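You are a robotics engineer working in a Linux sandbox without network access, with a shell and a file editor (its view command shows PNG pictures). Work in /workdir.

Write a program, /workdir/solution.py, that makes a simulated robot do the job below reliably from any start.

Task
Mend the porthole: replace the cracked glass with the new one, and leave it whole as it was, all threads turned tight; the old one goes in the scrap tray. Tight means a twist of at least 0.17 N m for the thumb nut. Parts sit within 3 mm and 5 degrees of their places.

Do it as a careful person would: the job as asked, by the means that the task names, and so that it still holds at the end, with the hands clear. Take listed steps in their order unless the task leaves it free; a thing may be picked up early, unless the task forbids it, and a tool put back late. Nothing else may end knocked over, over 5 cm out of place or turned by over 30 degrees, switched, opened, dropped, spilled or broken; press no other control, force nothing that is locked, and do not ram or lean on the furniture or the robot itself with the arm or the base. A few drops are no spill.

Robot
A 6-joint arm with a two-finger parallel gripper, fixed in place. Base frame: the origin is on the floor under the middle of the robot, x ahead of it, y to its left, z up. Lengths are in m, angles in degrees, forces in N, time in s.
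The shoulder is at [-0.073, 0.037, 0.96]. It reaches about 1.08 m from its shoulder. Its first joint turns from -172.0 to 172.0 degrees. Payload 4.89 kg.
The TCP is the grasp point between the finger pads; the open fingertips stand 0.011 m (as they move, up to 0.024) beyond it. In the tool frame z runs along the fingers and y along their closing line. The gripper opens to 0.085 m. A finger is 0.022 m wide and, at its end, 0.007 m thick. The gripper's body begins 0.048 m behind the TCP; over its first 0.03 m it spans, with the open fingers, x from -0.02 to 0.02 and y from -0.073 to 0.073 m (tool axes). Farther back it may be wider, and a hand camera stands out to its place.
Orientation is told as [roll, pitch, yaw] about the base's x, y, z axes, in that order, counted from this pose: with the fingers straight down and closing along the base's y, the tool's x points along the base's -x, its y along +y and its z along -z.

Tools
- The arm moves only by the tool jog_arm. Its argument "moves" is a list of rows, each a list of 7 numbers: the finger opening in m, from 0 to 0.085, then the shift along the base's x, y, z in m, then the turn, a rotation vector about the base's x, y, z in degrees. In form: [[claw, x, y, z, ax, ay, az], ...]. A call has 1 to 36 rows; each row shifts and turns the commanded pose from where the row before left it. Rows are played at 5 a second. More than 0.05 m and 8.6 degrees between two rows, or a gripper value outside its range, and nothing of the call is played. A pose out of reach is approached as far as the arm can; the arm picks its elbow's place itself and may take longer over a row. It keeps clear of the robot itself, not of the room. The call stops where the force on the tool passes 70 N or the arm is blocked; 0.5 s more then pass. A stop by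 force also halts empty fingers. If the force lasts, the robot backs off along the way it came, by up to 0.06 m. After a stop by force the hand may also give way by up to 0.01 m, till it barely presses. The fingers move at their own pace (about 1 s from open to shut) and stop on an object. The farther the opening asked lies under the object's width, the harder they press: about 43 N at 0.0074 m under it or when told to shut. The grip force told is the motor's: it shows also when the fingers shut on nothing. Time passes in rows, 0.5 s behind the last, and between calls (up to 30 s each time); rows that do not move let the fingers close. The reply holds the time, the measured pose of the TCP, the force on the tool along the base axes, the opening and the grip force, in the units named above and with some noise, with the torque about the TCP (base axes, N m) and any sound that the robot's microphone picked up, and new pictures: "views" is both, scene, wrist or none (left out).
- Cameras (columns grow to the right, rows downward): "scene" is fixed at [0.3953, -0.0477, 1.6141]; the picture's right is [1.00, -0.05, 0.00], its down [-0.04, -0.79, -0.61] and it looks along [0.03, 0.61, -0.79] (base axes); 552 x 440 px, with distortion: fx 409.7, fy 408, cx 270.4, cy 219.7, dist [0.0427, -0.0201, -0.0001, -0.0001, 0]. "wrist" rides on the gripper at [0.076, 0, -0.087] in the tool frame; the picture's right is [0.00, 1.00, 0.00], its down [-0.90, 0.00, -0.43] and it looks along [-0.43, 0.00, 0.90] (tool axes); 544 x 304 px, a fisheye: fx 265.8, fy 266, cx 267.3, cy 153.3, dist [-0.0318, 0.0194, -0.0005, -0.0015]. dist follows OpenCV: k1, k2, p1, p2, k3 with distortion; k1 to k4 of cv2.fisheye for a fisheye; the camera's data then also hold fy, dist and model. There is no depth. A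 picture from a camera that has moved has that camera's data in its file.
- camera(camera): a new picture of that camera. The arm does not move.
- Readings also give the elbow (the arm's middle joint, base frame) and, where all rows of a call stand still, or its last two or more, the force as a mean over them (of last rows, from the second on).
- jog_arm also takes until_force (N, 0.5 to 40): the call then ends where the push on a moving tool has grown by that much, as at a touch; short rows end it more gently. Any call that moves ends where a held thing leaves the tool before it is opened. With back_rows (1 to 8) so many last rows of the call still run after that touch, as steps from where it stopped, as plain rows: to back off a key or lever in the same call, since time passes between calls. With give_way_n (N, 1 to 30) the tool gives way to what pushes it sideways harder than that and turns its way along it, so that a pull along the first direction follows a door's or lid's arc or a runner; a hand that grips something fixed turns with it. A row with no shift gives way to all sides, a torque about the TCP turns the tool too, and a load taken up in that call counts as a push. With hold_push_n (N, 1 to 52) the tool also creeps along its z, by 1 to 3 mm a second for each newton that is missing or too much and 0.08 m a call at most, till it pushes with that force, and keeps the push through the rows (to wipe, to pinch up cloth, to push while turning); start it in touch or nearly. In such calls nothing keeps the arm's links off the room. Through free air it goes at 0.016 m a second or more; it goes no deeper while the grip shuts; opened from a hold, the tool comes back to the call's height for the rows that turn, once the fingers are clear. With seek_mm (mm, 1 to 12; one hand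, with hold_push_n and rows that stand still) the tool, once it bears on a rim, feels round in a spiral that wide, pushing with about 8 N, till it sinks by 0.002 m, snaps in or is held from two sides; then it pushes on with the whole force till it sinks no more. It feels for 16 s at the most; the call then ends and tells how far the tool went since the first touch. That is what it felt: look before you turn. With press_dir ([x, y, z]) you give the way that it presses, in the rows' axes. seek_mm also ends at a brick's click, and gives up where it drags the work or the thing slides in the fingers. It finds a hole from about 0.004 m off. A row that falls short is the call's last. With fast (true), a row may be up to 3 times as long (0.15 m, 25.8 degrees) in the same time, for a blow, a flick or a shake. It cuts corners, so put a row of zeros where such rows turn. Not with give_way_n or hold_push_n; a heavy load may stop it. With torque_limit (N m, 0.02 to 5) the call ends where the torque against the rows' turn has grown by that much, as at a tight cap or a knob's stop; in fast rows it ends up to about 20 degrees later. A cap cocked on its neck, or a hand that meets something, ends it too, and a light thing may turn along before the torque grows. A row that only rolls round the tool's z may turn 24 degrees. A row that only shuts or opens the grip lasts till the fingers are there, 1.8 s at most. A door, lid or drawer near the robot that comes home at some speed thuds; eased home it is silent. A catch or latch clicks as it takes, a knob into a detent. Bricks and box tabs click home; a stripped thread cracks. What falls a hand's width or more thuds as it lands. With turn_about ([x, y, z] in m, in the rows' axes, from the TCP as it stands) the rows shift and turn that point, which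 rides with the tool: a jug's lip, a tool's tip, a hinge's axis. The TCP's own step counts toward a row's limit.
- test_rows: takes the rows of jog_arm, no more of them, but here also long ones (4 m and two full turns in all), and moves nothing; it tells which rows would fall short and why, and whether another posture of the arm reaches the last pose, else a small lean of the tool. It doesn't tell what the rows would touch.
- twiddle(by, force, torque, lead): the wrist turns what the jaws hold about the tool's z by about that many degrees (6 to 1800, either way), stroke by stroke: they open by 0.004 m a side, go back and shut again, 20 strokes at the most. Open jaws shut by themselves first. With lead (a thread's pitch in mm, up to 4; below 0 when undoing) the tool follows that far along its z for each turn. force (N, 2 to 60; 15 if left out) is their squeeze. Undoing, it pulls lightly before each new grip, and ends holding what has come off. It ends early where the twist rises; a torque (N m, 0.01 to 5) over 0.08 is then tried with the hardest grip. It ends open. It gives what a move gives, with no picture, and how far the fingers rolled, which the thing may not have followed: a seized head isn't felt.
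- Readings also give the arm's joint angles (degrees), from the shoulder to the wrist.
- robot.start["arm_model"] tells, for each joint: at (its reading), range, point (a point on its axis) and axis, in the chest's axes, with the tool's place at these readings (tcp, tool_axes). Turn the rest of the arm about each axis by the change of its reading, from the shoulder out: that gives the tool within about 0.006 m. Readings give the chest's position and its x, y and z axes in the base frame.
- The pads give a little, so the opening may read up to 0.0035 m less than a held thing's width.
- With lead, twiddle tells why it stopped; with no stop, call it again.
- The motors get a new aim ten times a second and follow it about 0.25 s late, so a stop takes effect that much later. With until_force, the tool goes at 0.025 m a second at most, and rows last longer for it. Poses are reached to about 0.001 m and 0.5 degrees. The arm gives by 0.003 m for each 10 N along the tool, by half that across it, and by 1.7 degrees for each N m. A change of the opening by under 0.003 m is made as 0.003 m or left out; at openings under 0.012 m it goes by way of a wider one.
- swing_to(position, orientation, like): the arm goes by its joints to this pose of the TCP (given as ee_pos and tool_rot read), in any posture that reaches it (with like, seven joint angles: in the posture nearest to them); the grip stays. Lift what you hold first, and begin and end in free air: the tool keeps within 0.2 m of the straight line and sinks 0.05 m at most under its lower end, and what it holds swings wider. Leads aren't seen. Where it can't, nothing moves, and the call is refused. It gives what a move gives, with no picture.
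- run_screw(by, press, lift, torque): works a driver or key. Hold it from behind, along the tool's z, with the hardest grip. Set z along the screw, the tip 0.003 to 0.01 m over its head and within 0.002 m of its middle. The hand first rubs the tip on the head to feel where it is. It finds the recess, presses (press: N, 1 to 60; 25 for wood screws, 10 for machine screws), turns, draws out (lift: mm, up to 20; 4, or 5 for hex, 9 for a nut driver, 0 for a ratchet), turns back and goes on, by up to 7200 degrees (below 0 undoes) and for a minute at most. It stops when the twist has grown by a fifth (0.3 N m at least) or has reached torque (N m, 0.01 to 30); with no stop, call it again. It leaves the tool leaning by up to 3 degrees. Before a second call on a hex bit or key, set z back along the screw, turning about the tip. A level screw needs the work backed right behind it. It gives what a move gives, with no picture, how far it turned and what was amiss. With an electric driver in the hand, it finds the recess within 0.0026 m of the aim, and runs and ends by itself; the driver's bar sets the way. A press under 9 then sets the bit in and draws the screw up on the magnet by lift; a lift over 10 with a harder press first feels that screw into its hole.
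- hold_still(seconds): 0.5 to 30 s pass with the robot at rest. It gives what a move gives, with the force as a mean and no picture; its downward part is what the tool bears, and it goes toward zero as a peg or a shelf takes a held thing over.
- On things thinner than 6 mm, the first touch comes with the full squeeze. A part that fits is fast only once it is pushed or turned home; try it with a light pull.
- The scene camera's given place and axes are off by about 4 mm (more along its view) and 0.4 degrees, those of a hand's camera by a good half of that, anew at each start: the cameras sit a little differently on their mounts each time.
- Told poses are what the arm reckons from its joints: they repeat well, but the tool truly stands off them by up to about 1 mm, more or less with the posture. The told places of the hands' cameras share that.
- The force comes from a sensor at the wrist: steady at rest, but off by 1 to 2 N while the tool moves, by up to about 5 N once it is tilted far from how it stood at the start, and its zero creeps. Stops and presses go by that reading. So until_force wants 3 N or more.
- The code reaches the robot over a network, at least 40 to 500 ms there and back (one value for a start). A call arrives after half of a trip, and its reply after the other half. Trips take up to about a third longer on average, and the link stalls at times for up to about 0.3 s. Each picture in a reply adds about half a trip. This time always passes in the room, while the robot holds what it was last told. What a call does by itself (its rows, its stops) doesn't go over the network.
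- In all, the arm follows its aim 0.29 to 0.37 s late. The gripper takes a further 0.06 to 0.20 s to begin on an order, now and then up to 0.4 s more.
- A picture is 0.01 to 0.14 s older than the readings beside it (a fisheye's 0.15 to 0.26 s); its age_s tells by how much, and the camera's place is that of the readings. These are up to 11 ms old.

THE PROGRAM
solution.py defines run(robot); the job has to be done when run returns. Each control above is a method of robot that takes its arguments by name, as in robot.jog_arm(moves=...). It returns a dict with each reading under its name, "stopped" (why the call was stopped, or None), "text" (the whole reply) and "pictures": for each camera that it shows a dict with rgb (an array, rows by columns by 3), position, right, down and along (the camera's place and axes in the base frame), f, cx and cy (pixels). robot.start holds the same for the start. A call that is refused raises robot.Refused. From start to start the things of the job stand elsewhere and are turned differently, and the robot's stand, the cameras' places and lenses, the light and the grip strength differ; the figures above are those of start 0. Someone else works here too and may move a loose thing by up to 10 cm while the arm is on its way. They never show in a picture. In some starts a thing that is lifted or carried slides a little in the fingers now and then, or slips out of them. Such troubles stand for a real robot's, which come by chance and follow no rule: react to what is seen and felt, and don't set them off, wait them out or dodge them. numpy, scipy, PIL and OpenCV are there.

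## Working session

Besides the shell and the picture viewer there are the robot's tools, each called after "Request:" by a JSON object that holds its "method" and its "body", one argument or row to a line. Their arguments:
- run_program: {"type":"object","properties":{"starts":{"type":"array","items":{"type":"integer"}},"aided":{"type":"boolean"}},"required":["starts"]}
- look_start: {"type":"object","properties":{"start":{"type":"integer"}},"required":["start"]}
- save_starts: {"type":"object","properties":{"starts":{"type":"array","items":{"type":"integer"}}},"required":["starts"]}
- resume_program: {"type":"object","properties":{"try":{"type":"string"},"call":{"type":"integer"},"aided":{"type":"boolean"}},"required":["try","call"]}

Start 0 reads:
time: 0.0
ee_pos: [0.0459, 0.4484, 1.0818]
tool_rot: [0.1, 0.0, 0.0]
ft_force: [0.1, 0.2, -0.3]
wrist_torque: [-0.03, 0.0, 0.0]
width: 0.0851
grip_force: 0.1
joint angles: [74.5, -8.1, 0.0, 106.5, 98.5, 90.0, 74.4]
elbow: [0.0371, -0.056, 1.381]
chest position: [0.0001, 0.0, 0.96]
chest axes: [[1.0, 0.0, 0.0], [0.0, 1.0, 0.0], [0.0, 0.0, 1.0]]
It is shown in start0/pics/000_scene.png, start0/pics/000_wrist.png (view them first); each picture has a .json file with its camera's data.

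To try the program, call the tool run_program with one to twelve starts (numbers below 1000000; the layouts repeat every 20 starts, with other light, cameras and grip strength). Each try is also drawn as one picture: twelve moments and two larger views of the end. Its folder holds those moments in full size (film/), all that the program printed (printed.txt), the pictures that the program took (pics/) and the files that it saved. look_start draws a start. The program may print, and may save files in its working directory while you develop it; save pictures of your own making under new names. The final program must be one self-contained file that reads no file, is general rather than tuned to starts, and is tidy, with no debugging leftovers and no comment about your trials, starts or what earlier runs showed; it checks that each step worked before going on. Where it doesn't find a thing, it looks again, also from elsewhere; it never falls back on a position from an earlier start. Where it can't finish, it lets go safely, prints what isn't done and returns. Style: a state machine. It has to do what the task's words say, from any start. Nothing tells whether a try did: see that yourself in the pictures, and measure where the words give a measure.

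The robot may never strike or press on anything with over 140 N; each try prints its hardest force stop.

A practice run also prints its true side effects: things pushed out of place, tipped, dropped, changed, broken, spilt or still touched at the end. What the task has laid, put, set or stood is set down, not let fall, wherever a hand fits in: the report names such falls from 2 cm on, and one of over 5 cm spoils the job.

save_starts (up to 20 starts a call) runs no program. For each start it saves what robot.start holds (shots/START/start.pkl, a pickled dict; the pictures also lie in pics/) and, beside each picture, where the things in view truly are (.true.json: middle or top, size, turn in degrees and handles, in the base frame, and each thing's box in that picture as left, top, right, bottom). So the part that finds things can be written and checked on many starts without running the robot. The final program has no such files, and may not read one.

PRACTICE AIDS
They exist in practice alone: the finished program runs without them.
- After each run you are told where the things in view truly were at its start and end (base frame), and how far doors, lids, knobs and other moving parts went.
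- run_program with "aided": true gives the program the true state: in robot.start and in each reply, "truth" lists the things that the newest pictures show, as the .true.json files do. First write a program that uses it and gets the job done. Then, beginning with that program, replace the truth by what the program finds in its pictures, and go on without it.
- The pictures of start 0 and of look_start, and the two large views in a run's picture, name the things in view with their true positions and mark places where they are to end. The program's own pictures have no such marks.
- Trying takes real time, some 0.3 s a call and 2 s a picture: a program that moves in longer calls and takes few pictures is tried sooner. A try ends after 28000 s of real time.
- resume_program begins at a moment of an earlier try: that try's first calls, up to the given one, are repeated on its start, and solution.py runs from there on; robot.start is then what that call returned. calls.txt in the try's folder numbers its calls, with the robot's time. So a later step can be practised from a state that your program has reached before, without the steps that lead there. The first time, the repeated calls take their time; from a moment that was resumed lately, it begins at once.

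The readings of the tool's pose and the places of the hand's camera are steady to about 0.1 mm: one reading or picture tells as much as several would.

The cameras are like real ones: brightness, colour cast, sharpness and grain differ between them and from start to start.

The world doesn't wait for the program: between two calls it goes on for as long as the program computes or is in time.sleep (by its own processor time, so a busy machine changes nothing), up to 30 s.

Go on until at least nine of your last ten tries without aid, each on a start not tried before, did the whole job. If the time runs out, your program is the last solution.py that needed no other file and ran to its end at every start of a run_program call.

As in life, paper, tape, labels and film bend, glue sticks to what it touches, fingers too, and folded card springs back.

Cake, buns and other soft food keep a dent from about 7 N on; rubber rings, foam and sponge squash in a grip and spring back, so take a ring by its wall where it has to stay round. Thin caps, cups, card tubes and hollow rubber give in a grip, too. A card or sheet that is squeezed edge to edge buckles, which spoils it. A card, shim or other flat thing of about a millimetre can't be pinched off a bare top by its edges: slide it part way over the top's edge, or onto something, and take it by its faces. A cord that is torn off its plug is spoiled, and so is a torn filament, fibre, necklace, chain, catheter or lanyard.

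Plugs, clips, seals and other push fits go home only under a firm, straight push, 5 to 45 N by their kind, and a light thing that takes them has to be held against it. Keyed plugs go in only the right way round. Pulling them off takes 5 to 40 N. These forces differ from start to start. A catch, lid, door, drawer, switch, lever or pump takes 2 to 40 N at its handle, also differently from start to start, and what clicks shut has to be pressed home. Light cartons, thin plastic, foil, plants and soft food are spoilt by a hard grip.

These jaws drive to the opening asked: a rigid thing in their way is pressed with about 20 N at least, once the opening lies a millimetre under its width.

```bash
cd /workdir; ls -laR . | head -50; cat start0/pics/*.json; nproc; free -g; python3 -c "import cv2, scipy, numpy; print(cv2.__version__, scipy.__version__, numpy.__version__)"
```

```text
.:
total 16
drwxr-xr-x  4 agent agent 4096 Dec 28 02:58 .
drwxr-xr-x 22 root  root  4096 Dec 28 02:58 ..
drwxr-xr-x  2 agent agent 4096 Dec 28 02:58 pics
drwxr-xr-x  3 agent agent 4096 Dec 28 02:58 start0

./pics:
total 8
drwxr-xr-x 2 agent agent 4096 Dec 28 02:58 .
drwxr-xr-x 4 agent agent 4096 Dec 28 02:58 ..

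./start0:
total 12
drwxr-xr-x 3 agent agent 4096 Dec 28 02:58 .
drwxr-xr-x 4 agent agent 4096 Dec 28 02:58 ..
drwxr-xr-x 2 agent agent 4096 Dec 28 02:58 pics

./start0/pics:
total 640
drwxr-xr-x 2 agent agent   4096 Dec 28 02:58 .
drwxr-xr-x 3 agent agent   4096 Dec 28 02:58 ..
-rw-r--r-- 1 agent agent    279 Jan  1  1970 000_scene.json
-rw-r--r-- 1 agent agent 364765 Jan  1  1970 000_scene.png
-rw-r--r-- 1 agent agent    271 Jan  1  1970 000_wrist.json
-rw-r--r-- 1 agent agent 270305 Jan  1  1970 000_wrist.png
{"position": [0.3953, -0.0477, 1.6141], "right": [0.9987, -0.0514, 0.0], "down": [-0.0408, -0.7924, -0.6087], "along": [0.0313, 0.6079, -0.7934], "f": 409.7, "cx": 270.4, "cy": 219.7, "fy": 408.0, "dist": [0.0427, -0.0201, -0.0001, -0.0001, 0], "model": "radial", "age_s": 0.025}{"position": [-0.0305, 0.4495, 1.1684], "right": [0.0006, 1.0, 0.002], "down": [0.903, -0.0014, 0.4298], "along": [0.4298, 0.0016, -0.903], "f": 265.8, "cx": 267.3, "cy": 153.3, "fy": 266.0, "dist": [-0.0318, 0.0194, -0.0005, -0.0015], "model": "fisheye", "age_s": 0.261}2
               total        used        free      shared  buff/cache   available
Mem:               3           0           3           0           0           3
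Swap:              0           0           0
4.12.0 1.16.1 2.3.5
```

View /workdir/start0/pics/000_scene.png

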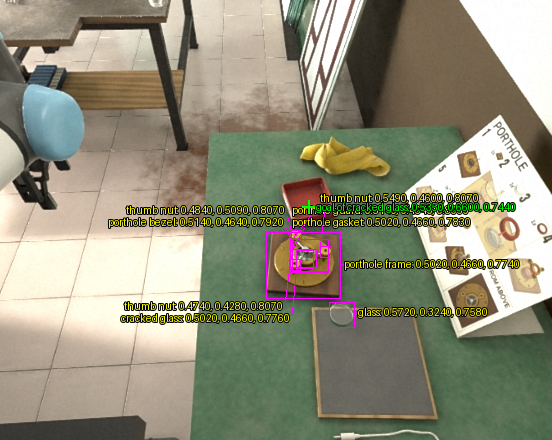

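View /workdir/start0/pics/000_wrist.png

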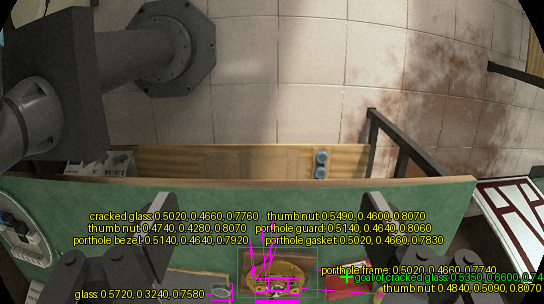

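Request:
{"method": "save_starts", "body": {
  "starts": [0,1,2,3,4,5,6,7,8,9,10,11,12,13,14,15,16,17,18,19]
}}

```text
shots/0: start.pkl, pics/000_scene.true.json, pics/000_wrist.true.json
shots/1: start.pkl, pics/000_scene.true.json, pics/000_wrist.true.json
shots/2: start.pkl, pics/000_scene.true.json, pics/000_wrist.true.json
shots/3: start.pkl, pics/000_scene.true.json, pics/000_wrist.true.json
shots/4: start.pkl, pics/000_scene.true.json, pics/000_wrist.true.json
shots/5: start.pkl, pics/000_scene.true.json, pics/000_wrist.true.json
shots/6: start.pkl, pics/000_scene.true.json, pics/000_wrist.true.json
shots/7: start.pkl, pics/000_scene.true.json, pics/000_wrist.true.json
shots/8: start.pkl, pics/000_scene.true.json, pics/000_wrist.true.json
shots/9: start.pkl, pics/000_scene.true.json, pics/000_wrist.true.json
shots/10: start.pkl, pics/000_scene.true.json, pics/000_wrist.true.json
shots/11: start.pkl, pics/000_scene.true.json, pics/000_wrist.true.json
shots/12: start.pkl, pics/000_scene.true.json, pics/000_wrist.true.json
shots/13: start.pkl, pics/000_scene.true.json, pics/000_wrist.true.json
shots/14: start.pkl, pics/000_scene.true.json, pics/000_wrist.true.json
shots/15: start.pkl, pics/000_scene.true.json, pics/000_wrist.true.json
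shots/16: start.pkl, pics/000_scene.true.json, pics/000_wrist.true.json
shots/17: start.pkl, pics/000_scene.true.json, pics/000_wrist.true.json
shots/18: start.pkl, pics/000_scene.true.json, pics/000_wrist.true.json
shots/19: start.pkl, pics/000_scene.true.json, pics/000_wrist.true.json
```

```bash
cd /workdir; ls -R shots | head -30; cat shots/0/pics/*scene*.true.json
```

```text
shots:
0
1
10
11
12
13
14
15
16
17
18
19
2
3
4
5
6
7
8
9

shots/0:
pics
start.pkl

shots/0/pics:
000_scene.json
000_scene.png
000_scene.true.json
{"time_s": 0.0, "things": [{"name": "porthole frame", "centre": [0.502, 0.466, 0.774], "size": [0.17, 0.17, 0.069], "yaw": -97.0, "tilt": 0, "foot_top_z": [0.74, 0.809], "box": [266, 232, 340, 298]}, {"name": "glass", "centre": [0.572, 0.324, 0.758], "size": [0.052, 0.052, 0.016], "yaw": -171.0, "tilt": 0, "foot_top_z": [0.75, 0.766], "box": [329, 302, 354, 327]}, {"name": "porthole gasket", "centre": [0.502, 0.466, 0.783], "size": [0.058, 0.058, 0.008], "yaw": -97.0, "tilt": 0, "foot_top_z": [0.779, 0.787], "box": [292, 249, 316, 267]}, {"name": "porthole bezel", "centre": [0.514, 0.464, 0.792], "size": [0.099, 0.088, 0.009], "yaw": -97.0, "tilt": 0, "foot_top_z": [0.787, 0.796], "box": [290, 239, 328, 272]}, {"name": "porthole guard", "centre": [0.514, 0.464, 0.806], "size": [0.099, 0.088, 0.02], "yaw": -97.0, "tilt": 0, "foot_top_z": [0.796, 0.816], "box": [292, 239, 328, 271]}, {"name": "thumb nut", "centre": [0.549, 0.46, 0.807], "size": [0.025, 0.025, 0.014], "yaw": -97.0, "tilt": 0, "foot_top_z": [0.8, 0.814], "box": [320, 246, 331, 257]}, {"name": "thumb nut", "centre": [0.484, 0.509, 0.807], "size": [0.025, 0.025, 0.014], "yaw": -97.0, "tilt": 0, "foot_top_z": [0.8, 0.814], "box": [291, 230, 301, 241]}, {"name": "thumb nut", "centre": [0.474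, 0.428, 0.807], "size": [0.025, 0.025, 0.014], "yaw": -97.0, "tilt": 0, "foot_top_z": [0.8, 0.814], "box": [289, 259, 300, 270]}, {"name": "cracked glass", "centre": [0.502, 0.466, 0.776], "size": [0.052, 0.052, 0.016], "yaw": -97.0, "tilt": 0, "foot_top_z": [0.768, 0.784], "box": [296, 250, 313, 268]}, {"name": "scrap", "top": [0.535, 0.66, 0.744], "size": [0.124, 0.114], "yaw": -78.0}]}
```

```bash
cd /workdir; cat > dump.py <<'E'
import json,pickle,sys
for s in range(20):
    d=pickle.load(open(f'shots/{s}/start.pkl','rb'))
    t=json.load(open(f'shots/{s}/pics/000_scene.true.json'))
    print('---',s,d['ee_pos'],d['tool_rot'],d['pictures']['scene']['position'],d['pictures']['scene']['along'], d['pictures']['scene']['rgb'].shape, d['pictures']['wrist']['rgb'].shape, d.get('chest_position'))
    for x in t['things']:
        print('   ',x['name'],x.get('centre',x.get('top')),x['size'],x['yaw'],x.get('foot_top_z'))
E
python3 dump.py; python3 -c "
import pickle
d=pickle.load(open('shots/0/start.pkl','rb'))
for k,v in d.items():
    if k!='pictures': print(k,repr(v))
print({k:v for k,v in d['pictures']['wrist'].items() if k!='rgb'})
"
```

```text
--- 0 [0.0459, 0.4484, 1.0818] [0.1, 0.0, 0.0] [ 0.3953 -0.0477  1.6141] [ 0.0313  0.6079 -0.7934] (440, 552, 3) (304, 544, 3) None
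    porthole frame [0.502, 0.466, 0.774] [0.17, 0.17, 0.069] -97.0 [0.74, 0.809]
    glass [0.572, 0.324, 0.758] [0.052, 0.052, 0.016] -171.0 [0.75, 0.766]
    porthole gasket [0.502, 0.466, 0.783] [0.058, 0.058, 0.008] -97.0 [0.779, 0.787]
    porthole bezel [0.514, 0.464, 0.792] [0.099, 0.088, 0.009] -97.0 [0.787, 0.796]
    porthole guard [0.514, 0.464, 0.806] [0.099, 0.088, 0.02] -97.0 [0.796, 0.816]
    thumb nut [0.549, 0.46, 0.807] [0.025, 0.025, 0.014] -97.0 [0.8, 0.814]
    thumb nut [0.484, 0.509, 0.807] [0.025, 0.025, 0.014] -97.0 [0.8, 0.814]
    thumb nut [0.474, 0.428, 0.807] [0.025, 0.025, 0.014] -97.0 [0.8, 0.814]
    cracked glass [0.502, 0.466, 0.776] [0.052, 0.052, 0.016] -97.0 [0.768, 0.784]
    scrap [0.535, 0.66, 0.744] [0.124, 0.114] -78.0 None
--- 1 [0.3982, 0.3059, 1.0279] [0.0, 0.1, 0.0] [0.1792 1.2914 1.613 ] [ 0.3037 -0.7329 -0.6089] (440, 552, 3) (304, 544, 3) None
    porthole frame [0.531, 0.366, 0.774] [0.17, 0.17, 0.069] -84.0 [0.74, 0.809]
    glass [0.69, 0.198, 0.758] [0.052, 0.052, 0.016] -148.0 [0.75, 0.766]
    porthole gasket [0.531, 0.366, 0.783] [0.058, 0.058, 0.008] -84.0 [0.779, 0.787]
    porthole bezel [0.543, 0.367, 0.792] [0.099, 0.088, 0.009] -84.0 [0.787, 0.796]
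    porthole guard [0.543, 0.367, 0.806] [0.099, 0.088, 0.02] -84.0 [0.796, 0.816]
    thumb nut [0.578, 0.371, 0.807] [0.025, 0.025, 0.014] -84.0 [0.8, 0.814]
    thumb nut [0.504, 0.405, 0.807] [0.025, 0.025, 0.014] -84.0 [0.8, 0.814]
    thumb nut [0.512, 0.324, 0.807] [0.025, 0.025, 0.014] -84.0 [0.8, 0.814]
    cracked glass [0.531, 0.366, 0.776] [0.052, 0.052, 0.016] -84.0 [0.768, 0.784]
    scrap [0.621, 0.577, 0.744] [0.124, 0.114] -106.0 None
    porthole parts board [0.691, 0.132, 0.745] [0.23, 0.23, 0.01] -92.0 [0.74, 0.75]
    scrap tray [0.621, 0.577, 0.756] [0.13, 0.12, 0.032] -106.0 [0.74, 0.772]
--- 2 [0.2495, 0.568, 1.0816] [0.0, 0.0, 0.0] [0.1889 1.0512 1.3938] [ 0.4553 -0.6594 -0.5982] (440, 552, 3) (304, 544, 3) None
    porthole frame [0.573, 0.47, 0.774] [0.17, 0.17, 0.069] -78.0 [0.74, 0.809]
    glass [0.557, 0.308, 0.755] [0.052, 0.052, 0.016] -69.0 [0.738, 0.773]
    porthole gasket [0.573, 0.47, 0.783] [0.058, 0.058, 0.008] -78.0 [0.779, 0.787]
    porthole bezel [0.585, 0.473, 0.792] [0.099, 0.088, 0.009] -78.0 [0.787, 0.796]
    porthole guard [0.585, 0.473, 0.806] [0.099, 0.088, 0.02] -78.0 [0.796, 0.816]
    thumb nut [0.619, 0.48, 0.807] [0.025, 0.025, 0.014] -78.0 [0.8, 0.814]
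    thumb nut [0.542, 0.505, 0.807] [0.025, 0.025, 0.014] -78.0 [0.8, 0.814]
    thumb nut [0.559, 0.426, 0.807] [0.025, 0.025, 0.014] -78.0 [0.8, 0.814]
    cracked glass [0.573, 0.47, 0.776] [0.052, 0.052, 0.016] -78.0 [0.768, 0.784]
    scrap [0.672, 0.661, 0.744] [0.124, 0.114] -96.0 None
--- 3 [0.4539, 0.4004, 0.9957] [0.0, 0.0, 0.1] [0.1876 0.9598 1.5747] [ 0.4321 -0.4159 -0.8002] (440, 552, 3) (304, 544, 3) None
    porthole frame [0.708, 0.563, 0.774] [0.17, 0.17, 0.069] -92.0 [0.74, 0.809]
    glass [0.513, 0.438, 0.756] [0.052, 0.052, 0.016] 106.0 [0.738, 0.773]
    porthole gasket [0.708, 0.563, 0.783] [0.058, 0.058, 0.008] -92.0 [0.779, 0.787]
    porthole bezel [0.72, 0.562, 0.792] [0.099, 0.088, 0.009] -92.0 [0.787, 0.796]
    porthole guard [0.72, 0.562, 0.806] [0.099, 0.088, 0.02] -92.0 [0.796, 0.816]
    thumb nut [0.755, 0.561, 0.807] [0.025, 0.025, 0.014] -92.0 [0.8, 0.814]
    thumb nut [0.686, 0.604, 0.807] [0.025, 0.025, 0.014] -92.0 [0.8, 0.814]
    thumb nut [0.683, 0.523, 0.807] [0.025, 0.025, 0.014] -92.0 [0.8, 0.814]
    cracked glass [0.708, 0.563, 0.776] [0.052, 0.052, 0.016] -92.0 [0.768, 0.784]
    scrap [0.523, 0.766, 0.744] [0.124, 0.114] -82.0 None
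    porthole parts board [0.637, 0.332, 0.745] [0.23, 0.23, 0.01] -87.0 [0.74, 0.75]
    white plug [0.546, 0.185, 0.746] [0.012, 0.012, 0.05] -90.0 [0.74, 0.752]
    white plug [0.546, 0.155, 0.746] [0.012, 0.012, 0.05] -90.0 [0.74, 0.752]
    red plug [0.548, 0.125, 0.746] [0.012, 0.012, 0.046] -90.0 [0.74, 0.752]
stopped None
text 'time: 0.0\nee_pos: [0.0459, 0.4484, 1.0818]\ntool_rot: [0.1, 0.0, 0.0]\nft_force: [0.1, 0.2, -0.3]\nwrist_torque: [-0.03, 0.0, 0.0]\nwidth: 0.0851\ngrip_force: 0.1\njoint angles: [74.5, -8.1, 0.0, 106.5, 98.5, 90.0, 74.4]\nelbow: [0.0371, -0.056, 1.381]\nchest position: [0.0001, 0.0, 0.96]\nchest axes: [[1.0, 0.0, 0.0], [0.0, 1.0, 0.0], [0.0, 0.0, 1.0]]'
time 0.0
ee_pos [0.0459, 0.4484, 1.0818]
tool_rot [0.1, 0.0, 0.0]
ft_force [0.1, 0.2, -0.3]
wrist_torque [-0.03, 0.0, 0.0]
width 0.0851
grip_force 0.1
joint angles [74.5, -8.1, 0.0, 106.5, 98.5, 90.0, 74.4]
elbow [0.0371, -0.056, 1.381]
chest position [0.0001, 0.0, 0.96]
chest axes [[1.0, 0.0, 0.0], [0.0, 1.0, 0.0], [0.0, 0.0, 1.0]]
arm_model {'at': [74.47, -8.1, 0.0, 106.48, 98.46, 90.01, 74.43], 'range': [[-170.0, 170.0], [-95.0, 112.0], [0.0, 0.0], [2.0, 164.0], [-66.0, 273.0], [-170.0, 170.0], [-175.0, 175.0]], 'point': [[0.06, 0.0, 0.0], [-0.073, 0.037, 0.0], [-0.073, 0.037, 0.0], [0.0372, -0.0558, 0.4208], [0.1411, 0.3178, 0.3637], [0.0187, 0.3518, 0.3637], [0.0455, 0.4483, 0.2638]], 'axis': [[0.0, 0.0, 1.0], [-0.9635, 0.2678, 0.0], [0.0, 0.0, 0.0], [-0.9635, 0.2678, 0.0], [0.9635, -0.2678, 0.0], [-0.2678, -0.9635, -0.0015], [0.0005, 0.0014, -1.0]], 'slides': [False, False, False, False, False, False, False], 'tcp': [0.0456, 0.4485, 0.1218], 'tool_axes': [[-1.0, -0.0007, -0.0005], [-0.0007, 1.0, 0.0014], [0.0005, 0.0014, -1.0]]}
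{'position': array([-0.0305,  0.4495,  1.1684]), 'right': array([6.e-04, 1.e+00, 2.e-03]), 'down': array([ 0.903 , -0.0014,  0.4298]), 'along': array([ 0.4298,  0.0016, -0.903 ]), 'f': 265.8, 'cx': 267.3, 'cy': 153.3, 'fy': 266.0, 'dist': array([-0.0318,  0.0194, -0.0005, -0.0015]), 'model': 'fisheye', 'age_s': 0.261}Traceback (most recent call last):
  File "/workdir/dump.py", line 7, in <module>
    print('   ',x['name'],x.get('centre',x.get('top')),x['size'],x['yaw'],x.get('foot_top_z'))
                                                       ~^^^^^^^^
KeyError: 'size'
```

```bash
cd /workdir; mkdir -p v; python3 -c "
import cv2,numpy as np
ims=[cv2.imread(f'shots/{s}/pics/000_scene.png') for s in range(20)]
for k in range(0,20,6):
    a=ims[k:k+6]
    while len(a)<6:a.append(a[0]*0)
    cv2.imwrite(f'v/m{k}.png',np.vstack([np.hstack(a[:3]),np.hstack(a[3:])]))
cv2.imwrite('v/a.png',cv2.resize(ims[0][100:440,240:552],None,fx=3.5,fy=3.5,interpolation=cv2.INTER_CUBIC))
"
```

```text
(no output)
```

```bash
cd /workdir; cat > dump.py <<'E'
import json,pickle,sys
for s in range(20):
    d=pickle.load(open(f'shots/{s}/start.pkl','rb'))
    t=json.load(open(f'shots/{s}/pics/000_scene.true.json'))
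    print('---',s,d['ee_pos'],d['pictures']['scene']['position'],d['pictures']['scene']['f'], d['arm_model']['point'][1], d['chest position'])
    for x in t['things']:
        if x['name'] in ('porthole frame','glass','scrap','porthole parts board'):
            print('   ',x['name'],x.get('centre',x.get('top')),x.get('size'),x.get('yaw'),x.get('tilt'),x.get('foot_top_z'))
    print('   ',sorted(set(x['name'] for x in t['things'] if 'porthole' not in x['name'] and 'glass' not in x['name'] and 'scrap' not in x['name'])), sum(x['name']=='thumb nut' for x in t['things']))
E
python3 dump.py
```

```text
--- 0 [0.0459, 0.4484, 1.0818] [ 0.3953 -0.0477  1.6141] 409.7 [-0.073, 0.037, 0.0] [0.0001, 0.0, 0.96]
    porthole frame [0.502, 0.466, 0.774] [0.17, 0.17, 0.069] -97.0 0 [0.74, 0.809]
    glass [0.572, 0.324, 0.758] [0.052, 0.052, 0.016] -171.0 0 [0.75, 0.766]
    scrap [0.535, 0.66, 0.744] [0.124, 0.114] -78.0 None None
    ['thumb nut'] 3
--- 1 [0.3982, 0.3059, 1.0279] [0.1792 1.2914 1.613 ] 597.7 [0.0016, 0.1251, 0.0] [-0.0001, 0.0001, 0.96]
    porthole frame [0.531, 0.366, 0.774] [0.17, 0.17, 0.069] -84.0 0 [0.74, 0.809]
    glass [0.69, 0.198, 0.758] [0.052, 0.052, 0.016] -148.0 0 [0.75, 0.766]
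    scrap [0.621, 0.577, 0.744] [0.124, 0.114] -106.0 None None
    porthole parts board [0.691, 0.132, 0.745] [0.23, 0.23, 0.01] -92.0 0 [0.74, 0.75]
    ['thumb nut'] 3
--- 2 [0.2495, 0.568, 1.0816] [0.1889 1.0512 1.3938] 597.7 [-0.0578, 0.0719, 0.0] [-0.0001, 0.0002, 0.96]
    porthole frame [0.573, 0.47, 0.774] [0.17, 0.17, 0.069] -78.0 0 [0.74, 0.809]
    glass [0.557, 0.308, 0.755] [0.052, 0.052, 0.016] -69.0 17 [0.738, 0.773]
    scrap [0.672, 0.661, 0.744] [0.124, 0.114] -96.0 None None
    ['thumb nut'] 3
--- 3 [0.4539, 0.4004, 0.9957] [0.1876 0.9598 1.5747] 554.2 [-0.0125, 0.1174, 0.0] [0.0001, 0.0, 0.9602]
    porthole frame [0.708, 0.563, 0.774] [0.17, 0.17, 0.069] -92.0 0 [0.74, 0.809]
    glass [0.513, 0.438, 0.756] [0.052, 0.052, 0.016] 106.0 18 [0.738, 0.773]
    scrap [0.523, 0.766, 0.744] [0.124, 0.114] -82.0 None None
    porthole parts board [0.637, 0.332, 0.745] [0.23, 0.23, 0.01] -87.0 0 [0.74, 0.75]
    ['red plug', 'thumb nut', 'white lead', 'white plug'] 3
--- 4 [0.2852, 0.477, 1.0602] [0.0223 1.3286 1.6856] 597.7 [-0.0457, 0.0887, 0.0] [-0.0001, -0.0, 0.96]
    porthole frame [0.678, 0.577, 0.774] [0.17, 0.17, 0.069] -91.0 0 [0.74, 0.809]
    glass [0.551, 0.432, 0.754] [0.052, 0.052, 0.016] 103.0 15 [0.739, 0.77]
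    scrap [0.599, 0.773, 0.744] [0.124, 0.114] -89.0 None None
    ['thumb nut'] 3
--- 5 [0.2754, 0.4041, 1.0676] [ 0.3531 -0.0287  1.5212] 597.7 [-0.0375, 0.0977, 0.0] [-0.0, 0.0001, 0.9601]
    porthole frame [0.473, 0.475, 0.774] [0.17, 0.17, 0.069] -91.0 0 [0.74, 0.809]
    glass [0.743, 0.348, 0.754] [0.052, 0.052, 0.016] 73.0 15 [0.739, 0.77]
    scrap [0.624, 0.663, 0.744] [0.124, 0.114] -87.0 None None
    ['thumb nut'] 3
--- 6 [0.6008, 0.1873, 0.9913] [0.1095 1.3172 1.5431] 597.7 [0.0466, 0.1373, 0.0] [-0.0001, -0.0001, 0.96]
    porthole frame [0.567, 0.465, 0.774] [0.17, 0.17, 0.069] -85.0 0 [0.74, 0.809]
    glass [0.671, 0.29, 0.758] [0.052, 0.052, 0.016] 87.0 0 [0.75, 0.766]
    scrap [0.625, 0.659, 0.744] [0.124, 0.114] -93.0 None None
    porthole parts board [0.631, 0.224, 0.745] [0.23, 0.23, 0.01] -90.0 0 [0.74, 0.75]
    ['red lead', 'red plug', 'thumb nut', 'white lead', 'white plug'] 3
--- 7 [0.6197, 0.0895, 1.0299] [ 0.3129 -0.1108  1.5992] 597.7 [0.0711, 0.1376, 0.0] [-0.0, -0.0001, 0.9599]
    porthole frame [0.481, 0.461, 0.774] [0.17, 0.17, 0.069] -89.0 0 [0.74, 0.809]
    glass [0.613, 0.342, 0.758] [0.052, 0.052, 0.016] 90.0 18 [0.742, 0.773]
    scrap [0.551, 0.642, 0.744] [0.124, 0.114] -89.0 None None
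    ['red lead', 'red plug', 'thumb nut', 'white lead', 'white plug'] 3
--- 8 [0.5413, 0.145, 1.0566] [0.2345 0.961  1.8124] 597.7 [0.057, 0.138, 0.0] [0.0001, -0.0, 0.9602]
    porthole frame [0.722, 0.415, 0.774] [0.17, 0.17, 0.069] -79.0 0 [0.74, 0.809]
    glass [0.65, 0.243, 0.758] [0.052, 0.052, 0.016] -75.0 0 [0.75, 0.766]
    scrap [0.665, 0.61, 0.744] [0.124, 0.114] -82.0 None None
    porthole parts board [0.675, 0.18, 0.745] [0.23, 0.23, 0.01] -90.0 0 [0.74, 0.75]
    ['red plug', 'thumb nut', 'white lead', 'white plug'] 3
--- 9 [0.0441, 0.5607, 1.069] [ 0.1196 -0.1103  1.4768] 597.7 [-0.0749, 0.0292, 0.0] [-0.0002, 0.0002, 0.9599]
    porthole frame [0.623, 0.471, 0.774] [0.17, 0.17, 0.069] -100.0 0 [0.74, 0.809]
    glass [0.626, 0.318, 0.758] [0.052, 0.052, 0.016] 102.0 0 [0.75, 0.766]
    scrap [0.591, 0.675, 0.744] [0.124, 0.114] -83.0 None None
    ['thumb nut'] 3
--- 10 [0.2333, 0.5355, 1.0751] [-0.1316  1.1015  1.7271] 597.7 [-0.0575, 0.0724, 0.0] [-0.0, -0.0001, 0.96]
    porthole frame [0.708, 0.461, 0.774] [0.17, 0.17, 0.069] -97.0 0 [0.74, 0.809]
    glass [0.543, 0.343, 0.757] [0.052, 0.052, 0.016] 120.0 18 [0.738, 0.776]
    scrap [0.573, 0.67, 0.744] [0.124, 0.114] -103.0 None None
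    ['thumb nut'] 3
--- 11 [0.1588, 0.5392, 1.0387] [-0.1203  1.1918  1.7374] 597.7 [-0.0655, 0.0573, 0.0] [-0.0001, 0.0001, 0.9601]
    porthole frame [0.533, 0.475, 0.774] [0.17, 0.17, 0.069] -91.0 0 [0.74, 0.809]
    glass [0.576, 0.344, 0.757] [0.052, 0.052, 0.016] 107.0 18 [0.739, 0.775]
    scrap [0.534, 0.684, 0.744] [0.124, 0.114] -101.0 None None
    ['thumb nut'] 3
--- 12 [0.3698, 0.3944, 1.0368] [0.2117 0.9994 1.3561] 597.7 [-0.0218, 0.1112, 0.0] [0.0001, 0.0, 0.96]
    porthole frame [0.641, 0.427, 0.774] [0.17, 0.17, 0.069] -85.0 0 [0.74, 0.809]
    glass [0.651, 0.276, 0.758] [0.052, 0.052, 0.016] -47.0 0 [0.75, 0.766]
    scrap [0.619, 0.616, 0.744] [0.124, 0.114] -97.0 None None
    porthole parts board [0.643, 0.196, 0.745] [0.23, 0.23, 0.01] -94.0 0 [0.74, 0.75]
    ['thumb nut'] 3
--- 13 [0.5563, 0.3049, 1.026] [-0.0694  1.1339  1.7343] 597.7 [0.0167, 0.131, 0.0] [-0.0001, 0.0001, 0.9597]
    porthole frame [0.465, 0.461, 0.774] [0.17, 0.17, 0.069] -98.0 0 [0.74, 0.809]
    glass [0.578, 0.311, 0.758] [0.052, 0.052, 0.016] 36.0 0 [0.75, 0.766]
    scrap [0.623, 0.669, 0.744] [0.124, 0.114] -108.0 None None
    porthole parts board [0.625, 0.23, 0.745] [0.23, 0.23, 0.01] -90.0 0 [0.74, 0.75]
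    ['red plug', 'thumb nut', 'white lead', 'white plug'] 3
--- 14 [0.2593, 0.4895, 1.0728] [ 0.3669 -0.056   1.456 ] 575.2 [-0.0505, 0.0827, 0.0] [0.0001, -0.0001, 0.96]
    porthole frame [0.626, 0.568, 0.774] [0.17, 0.17, 0.069] -89.0 0 [0.74, 0.809]
    glass [0.678, 0.424, 0.758] [0.052, 0.052, 0.016] -135.0 0 [0.75, 0.766]
    scrap [0.591, 0.764, 0.744] [0.124, 0.114] -63.0 None None
    ['thumb nut'] 3
--- 15 [0.5537, 0.0829, 0.9998] [-0.0836  1.1771  1.5217] 597.7 [0.0743, 0.1373, 0.0] [-0.0001, -0.0001, 0.9598]
    porthole frame [0.637, 0.472, 0.774] [0.17, 0.17, 0.069] -95.0 0 [0.74, 0.809]
    glass [0.673, 0.3, 0.758] [0.052, 0.052, 0.016] -155.0 0 [0.75, 0.766]
    scrap [0.592, 0.66, 0.744] [0.124, 0.114] -109.0 None None
    ['orange plug', 'red plug', 'thumb nut', 'white lead', 'white plug'] 3
--- 16 [0.5002, 0.2445, 1.0249] [0.191  0.9613 1.3841] 597.7 [0.0274, 0.1341, 0.0] [0.0, 0.0, 0.9601]
    porthole frame [0.592, 0.374, 0.774] [0.17, 0.17, 0.069] -81.0 0 [0.74, 0.809]
    glass [0.596, 0.219, 0.758] [0.052, 0.052, 0.016] 134.0 0 [0.75, 0.766]
    scrap [0.621, 0.565, 0.744] [0.124, 0.114] -96.0 None None
    porthole parts board [0.664, 0.126, 0.745] [0.23, 0.23, 0.01] -92.0 0 [0.74, 0.75]
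    ['red plug', 'thumb nut', 'white lead', 'white plug'] 3
--- 17 [0.3912, 0.337, 1.0293] [0.2388 1.0758 1.4528] 597.7 [-0.007, 0.1206, 0.0] [0.0002, 0.0001, 0.96]
    porthole frame [0.616, 0.567, 0.774] [0.17, 0.17, 0.069] -101.0 0 [0.74, 0.809]
    glass [0.676, 0.403, 0.758] [0.052, 0.052, 0.016] -72.0 0 [0.75, 0.766]
    scrap [0.597, 0.762, 0.744] [0.124, 0.114] -75.0 None None
    porthole parts board [0.663, 0.328, 0.745] [0.23, 0.23, 0.01] -88.0 0 [0.74, 0.75]
    ['orange plug', 'red plug', 'thumb nut', 'white plug'] 3
--- 18 [0.3998, 0.2751, 1.0723] [0.1537 0.811  1.4722] 597.7 [0.0103, 0.1288, 0.0] [-0.0, -0.0, 0.96]
    porthole frame [0.681, 0.416, 0.774] [0.17, 0.17, 0.069] -74.0 0 [0.74, 0.809]
    glass [0.709, 0.248, 0.758] [0.052, 0.052, 0.016] -108.0 0 [0.75, 0.766]
    scrap [0.641, 0.618, 0.744] [0.124, 0.114] -77.0 None None
    porthole parts board [0.675, 0.18, 0.745] [0.23, 0.23, 0.01] -90.0 0 [0.74, 0.75]
    ['thumb nut', 'white plug'] 3
--- 19 [0.526, 0.151, 1.0068] [0.0755 1.2216 1.6981] 597.7 [0.0549, 0.1379, 0.0] [-0.0002, -0.0001, 0.96]
    porthole frame [0.511, 0.456, 0.774] [0.17, 0.17, 0.069] -82.0 0 [0.74, 0.809]
    glass [0.507, 0.294, 0.756] [0.052, 0.052, 0.016] -133.0 18 [0.737, 0.774]
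    scrap [0.596, 0.674, 0.744] [0.124, 0.114] -99.0 None None
    porthole parts board [0.625, 0.23, 0.745] [0.23, 0.23, 0.01] -90.0 0 [0.74, 0.75]
    ['red plug', 'thumb nut', 'white lead', 'white plug'] 3
```

View /workdir/v/a.png

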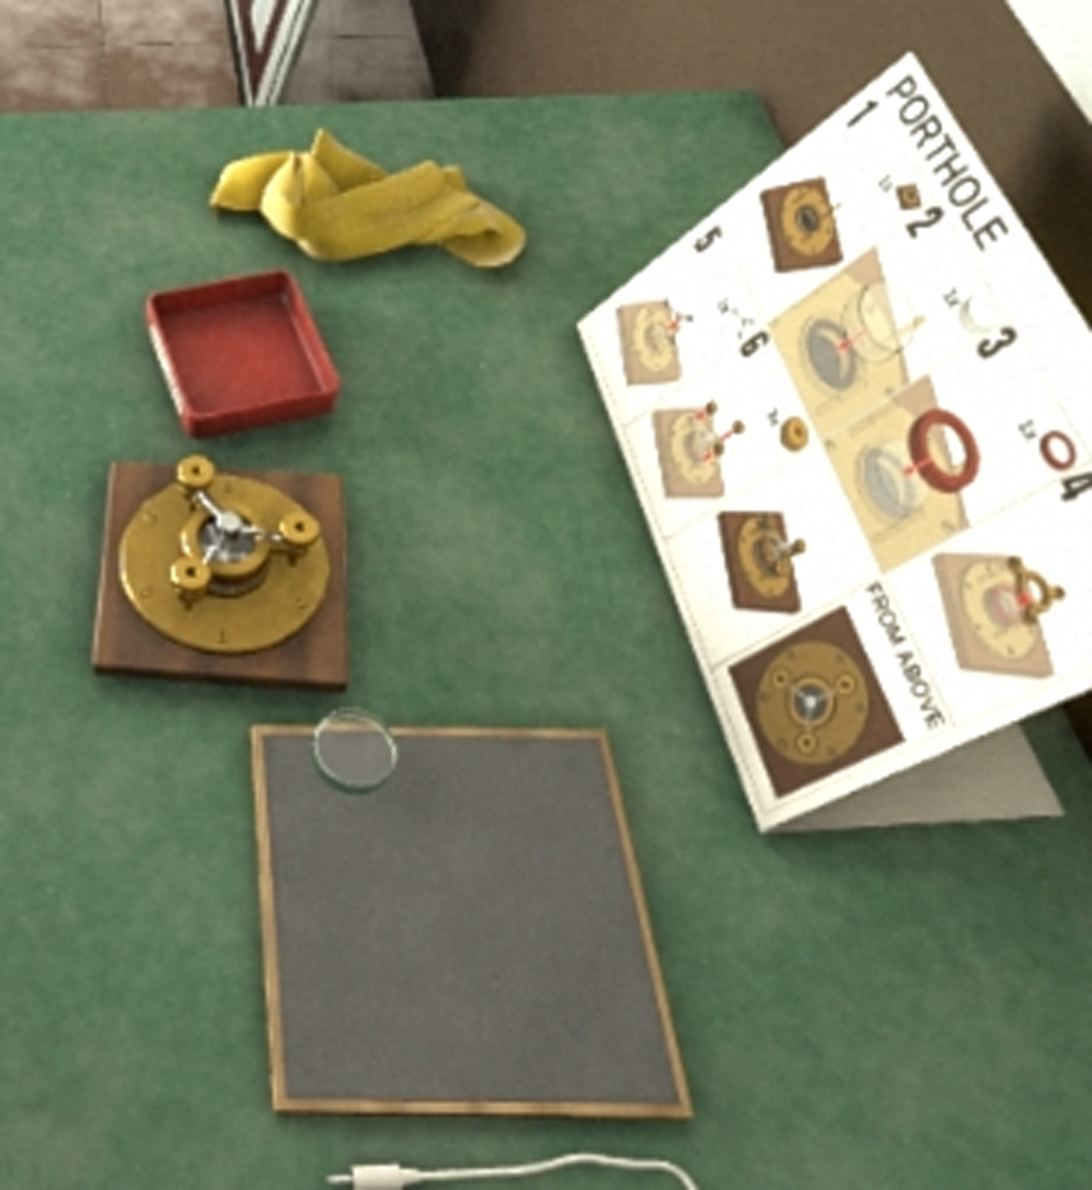

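View /workdir/v/m0.png

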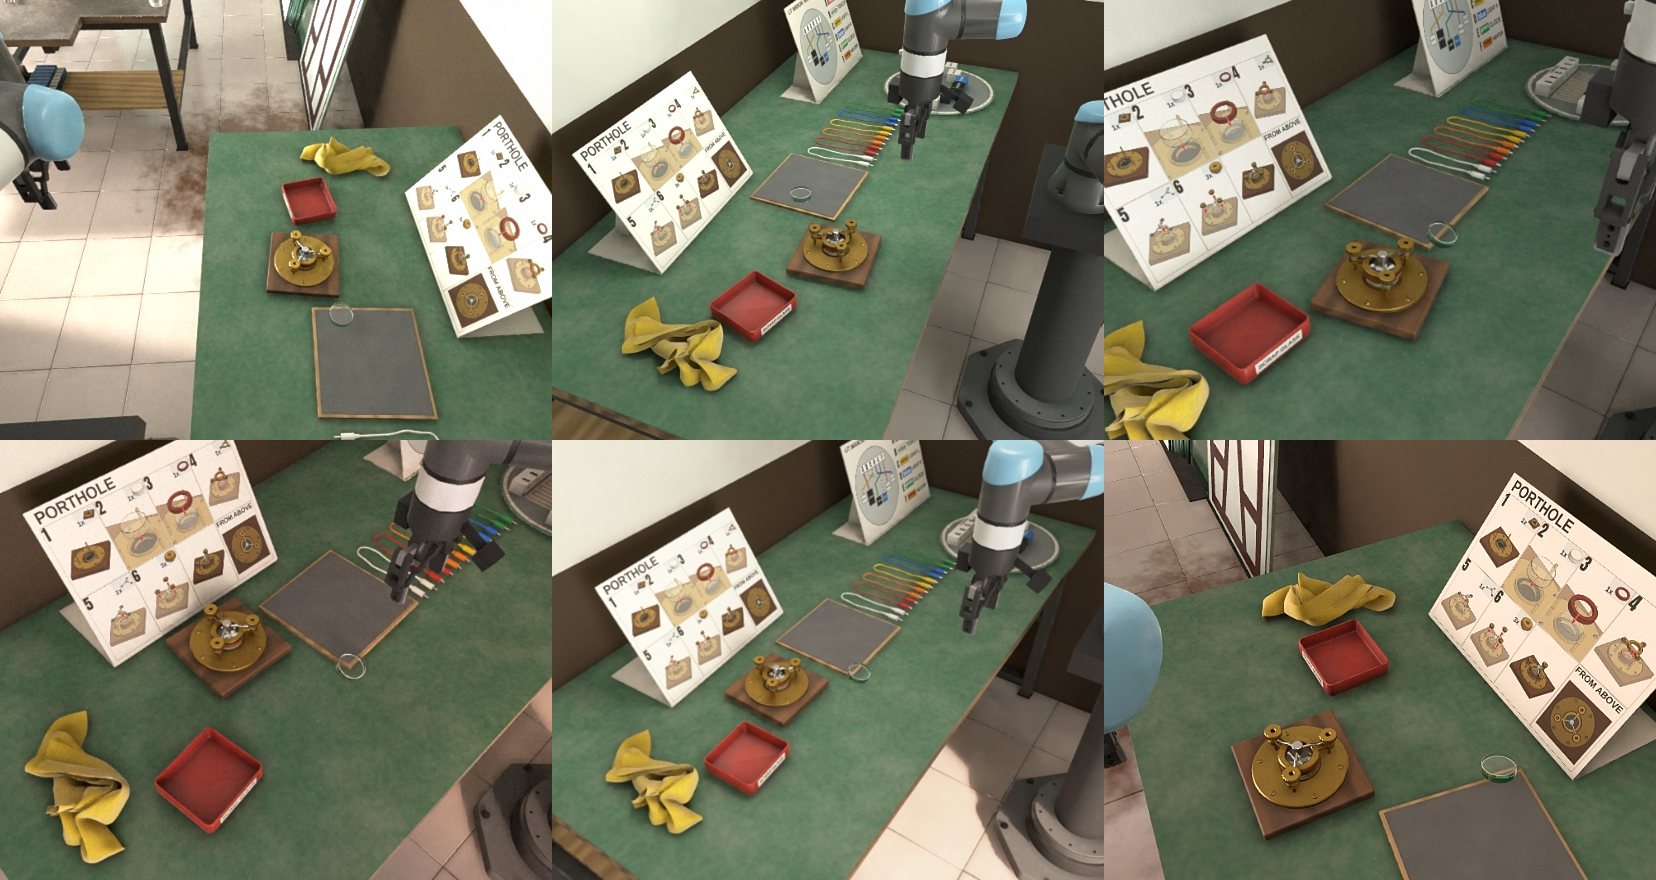

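```bash
cd /workdir; cat > base.py <<'E'
import numpy as np, cv2, pickle
from scipy.spatial.transform import Rotation as Rot
R0=np.diag([-1.,1.,-1.])
def ori(yaw=0.,pitch=0.,roll=0.):
    return Rot.from_euler('xyz',[roll,pitch,yaw],degrees=True).as_matrix()@R0
class Arm:
    def __init__(s,robot):
        s.r=robot; s.last=robot.start; s.p=np.array(s.last['ee_pos'],float)
        e=s.last['tool_rot']; s.R=ori(e[2],e[1],e[0]); s.w=0.085; s.n=0; s.truth=s.last.get('truth')
    def sync(s):
        s.p=np.array(s.last['ee_pos'],float); e=s.last['tool_rot']; s.R=ori(e[2],e[1],e[0])
    def take(s,o,tag=''):
        s.last=o
        if o.get('truth'): s.truth=o['truth']
        print(tag,'t=%.1f'%o['time'],o['ee_pos'],o['tool_rot'],'F',o['ft_force'],'T',o['wrist_torque'],'w',o['width'],o['grip_force'],'q',o['joint angles'][0],o['joint angles'][6],o['stopped'] or '')
        ex=[l for l in o['text'].split('\n') if l.split(':')[0] not in ('time','ee_pos','tool_rot','ft_force','wrist_torque','width','grip_force','joint angles','elbow','chest position','chest axes')]
        if ex: print('     >>',' | '.join(ex)[:600])
        return o
    def move(s,p=None,R=None,w=None,step=0.04,hold=0,tag='move',**kw):
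        p=s.p if p is None else np.array(p,float); R=s.R if R is None else R
        if w is not None: s.w=w
        d=p-s.p; rv=Rot.from_matrix(R@s.R.T).as_rotvec(degrees=True)
        n=max(1,int(np.ceil(max(np.linalg.norm(d)/step,np.linalg.norm(rv)/8.0))))
        rows=[[s.w,*(d/n),*(rv/n)]]*n+[[s.w,0,0,0,0,0,0]]*hold
        rows=[[float(x) for x in r] for r in rows]
        while rows:
            o=s.take(s.r.jog_arm(moves=rows[:36],**kw),tag); rows=rows[36:]
            if o['stopped']: s.sync(); return o
        s.p=p; s.R=R
        return o
    def snap(s,name,cam='wrist'):
        o=s.r.camera(camera=cam)
        if o.get('truth'): s.truth=o['truth']
        pickle.dump(o,open(f'{s.n:03d}_{name}.pkl','wb')); s.n+=1
        return o
    def things(s,name):
        t=s.truth
        if isinstance(t,dict): t=t.get('things',t)
        return [x for x in t if x['name']==name]
E
cat > e1.py <<'E'
def run(robot):
    a=Arm(robot)
    print(robot.start['truth'])
    f=a.things('porthole frame')[0]; c=np.array(f['centre'])
    g=np.array(a.things('glass')[0]['centre'])
    a.move([c[0],c[1],0.95],hold=2); a.snap('hi')
    a.move([c[0],c[1],0.85],hold=2); o=a.snap('lo'); print(o.keys(), o['text'], o.get('truth'))
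    a.move([c[0]+0.03,c[1],0.84],R=ori(0,25),hold=2); a.snap('top')
    a.move([c[0],c[1],0.9],R=ori(0,0),hold=2)
    a.move([c[0],c[1],0.85],R=ori(90,0),hold=2); a.snap('y90')
    a.move([c[0],c[1],0.9],R=ori(0,0),hold=2)
    a.move([c[0]-0.07,c[1],0.87],R=ori(0,-25),hold=2)
    a.move([c[0]-0.08,c[1],0.80],R=ori(0,-40),hold=2); a.snap('side')
    a.move([c[0]-0.07,c[1],0.9],R=ori(0,-25),hold=2)
    a.move([c[0]+0.2,c[1],0.95],R=ori(0,-25),hold=2); a.snap('board')
    a.move([c[0]+0.2,c[1]-0.1,0.95],R=ori(0,-25),hold=2); a.snap('board')
    a.move([g[0],g[1],0.9],R=ori(0,0),hold=2); a.snap('glass')
    a.move([g[0],g[1],0.8],R=ori(0,0),hold=2); a.snap('glass')
    a.move([g[0],g[1],0.9],R=ori(0,0),hold=2)
E
cat base.py e1.py > solution.py
```

```text
(no output)
```

Request:
{"method": "run_program", "body": {
  "starts": [0],
  "aided": true
}}

```text
start 0: the program ran to its end; ended at 35 s after 23 calls; force stops 0; side effects: none; picture: runs/002_start0/film.png
truly, at the start (base frame, m): porthole frame middle [0.502, 0.466, 0.774], turned -97.0 degrees; glass middle [0.572, 0.324, 0.758], turned -171.0 degrees; porthole gasket middle [0.502, 0.466, 0.783], turned -97.0 degrees; porthole bezel middle [0.514, 0.464, 0.792], turned -97.0 degrees; porthole guard middle [0.514, 0.464, 0.806], turned -97.0 degrees; thumb nut middle [0.549, 0.46, 0.807], turned -97.0 degrees; thumb nut middle [0.484, 0.509, 0.807], turned -97.0 degrees; thumb nut middle [0.474, 0.428, 0.807], turned -97.0 degrees; cracked glass middle [0.502, 0.466, 0.776], turned -97.0 degrees; scrap top [0.535, 0.66, 0.744], turned -78.0 degrees
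truly, at the end (base frame, m): porthole frame middle [0.502, 0.466, 0.774], turned -97.0 degrees; glass middle [0.572, 0.324, 0.758], turned -171.0 degrees; porthole gasket middle [0.502, 0.466, 0.783], turned -97.0 degrees; porthole bezel middle [0.514, 0.464, 0.792], turned -97.0 degrees; porthole guard middle [0.514, 0.464, 0.806], turned -97.0 degrees; thumb nut middle [0.549, 0.46, 0.807], turned -97.0 degrees; thumb nut middle [0.484, 0.509, 0.807], turned -97.0 degrees; thumb nut middle [0.474, 0.428, 0.807], turned -97.0 degrees; cracked glass middle [0.502, 0.466, 0.776], turned -97.0 degrees; scrap top [0.535, 0.66, 0.744], turned -78.0 degrees; porthole parts board middle [0.618, 0.229, 0.745], turned -93.0 degrees; white plug middle [0.546, 0.085, 0.746], turned -90.0 degrees; white lead middle [0.648, 0.07, 0.743]; white plug middle [0.546, 0.055, 0.746], turned -90.0 degrees; red plug middle [0.548, 0.025, 0.746], turned -90.0 degrees; red lead middle [0.648, 0.01, 0.743]
n about the tool's z of: [140.0, -200.0]
move t=10.2 [0.5017, 0.4669, 0.8995] [-0.1, 0.1, 0.2] F [0.5, -0.3, -0.3] T [0.07, 0.08, -0.01] w 0.0851 0.0 q 34.6 34.4 
     >> mean force: [0.45, -0.36, -0.16] | joints allow a turn about the tool's z of: [140.0, -210.0]
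move t=13.8 [0.5018, 0.4661, 0.8493] [0.1, 0.1, 90.0] F [0.4, 0.2, 0.5] T [-0.02, 0.06, 0.01] w 0.0851 0.0 q 34.5 -55.5 
     >> mean force: [0.37, -0.05, 0.48] | joints allow a turn about the tool's z of: [230.0, -120.0]
move t=17.7 [0.5013, 0.4662, 0.8995] [0.1, -0.1, -0.1] F [0.2, -0.5, -0.5] T [0.06, 0.03, 0.01] w 0.0851 0.1 q 34.5 34.6 
     >> mean force: [0.1, -0.21, -0.56] | joints allow a turn about the tool's z of: [140.0, -210.0]
move t=19.7 [0.4316, 0.4663, 0.87] [-0.1, -25.0, 0.0] F [1.0, 0.0, -0.5] T [0.03, 0.13, 0.03] w 0.0851 0.2 q 45.6 42.8 
     >> mean force: [1.12, -0.05, -0.27] | joints allow a turn about the tool's z of: [130.0, -210.0]
move t=21.4 [0.4216, 0.4663, 0.8001] [-0.1, -40.1, -0.1] F [0.5, -0.2, -0.6] T [0.06, 0.03, 0.07] w 0.0851 0.2 q 51.0 43.4 
     >> mean force: [0.88, 0.18, -0.04] | joints allow a turn about the tool's z of: [130.0, -210.0]
move t=23.4 [0.4317, 0.466, 0.8995] [0.2, -25.0, -0.1] F [0.7, -0.2, -1.3] T [0.04, 0.03, 0.03] w 0.0851 0.1 q 45.5 42.8 
     >> mean force: [0.35, -0.05, -1.38] | joints allow a turn about the tool's z of: [130.0, -210.0]
move t=26.0 [0.7017, 0.4667, 0.9498] [0.2, -25.1, -0.1] F [-0.1, 0.6, -0.9] T [-0.07, -0.05, -0.01] w 0.0851 0.1 q 30.0 27.7 
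     >> mean force: [0.78, 0.44, -0.49] | joints allow a turn about the tool's z of: [140.0, -200.0]
move t=28.1 [0.7016, 0.3667, 0.9496] [0.2, -25.1, -0.1] F [0.9, 0.5, -0.7] T [-0.04, 0.11, 0.0] w 0.0851 0.0 q 22.3 20.5 
     >> mean force: [0.52, 0.1, -0.73] | joints allow a turn about the tool's z of: [150.0, -190.0]
move t=30.4 [0.5714, 0.3245, 0.8992] [0.0, -0.2, 0.0] F [0.6, 0.2, 0.1] T [-0.02, 0.09, 0.01] w 0.0851 0.1 q 19.6 19.6 
     >> mean force: [-0.18, -0.12, -0.37] | joints allow a turn about the tool's z of: [150.0, -190.0]
move t=32.4 [0.5718, 0.3246, 0.7997] [0.0, -0.2, 0.0] F [0.0, -0.1, 0.1] T [0.02, 0.01, 0.02] w 0.0851 0.0 q 19.6 19.6 
     >> mean force: [0.27, -0.01, -0.07] | joints allow a turn about the tool's z of: [150.0, -190.0]
move t=34.5 [0.5714, 0.3246, 0.8997] [0.0, -0.2, 0.0] F [0.2, -0.3, -1.0] T [0.05, 0.03, -0.01] w 0.0851 0.1 q 19.7 19.6 
     >> mean force: [-0.11, -0.25, -0.43] | joints allow a turn about the tool's z of: [150.0, -190.0]
```

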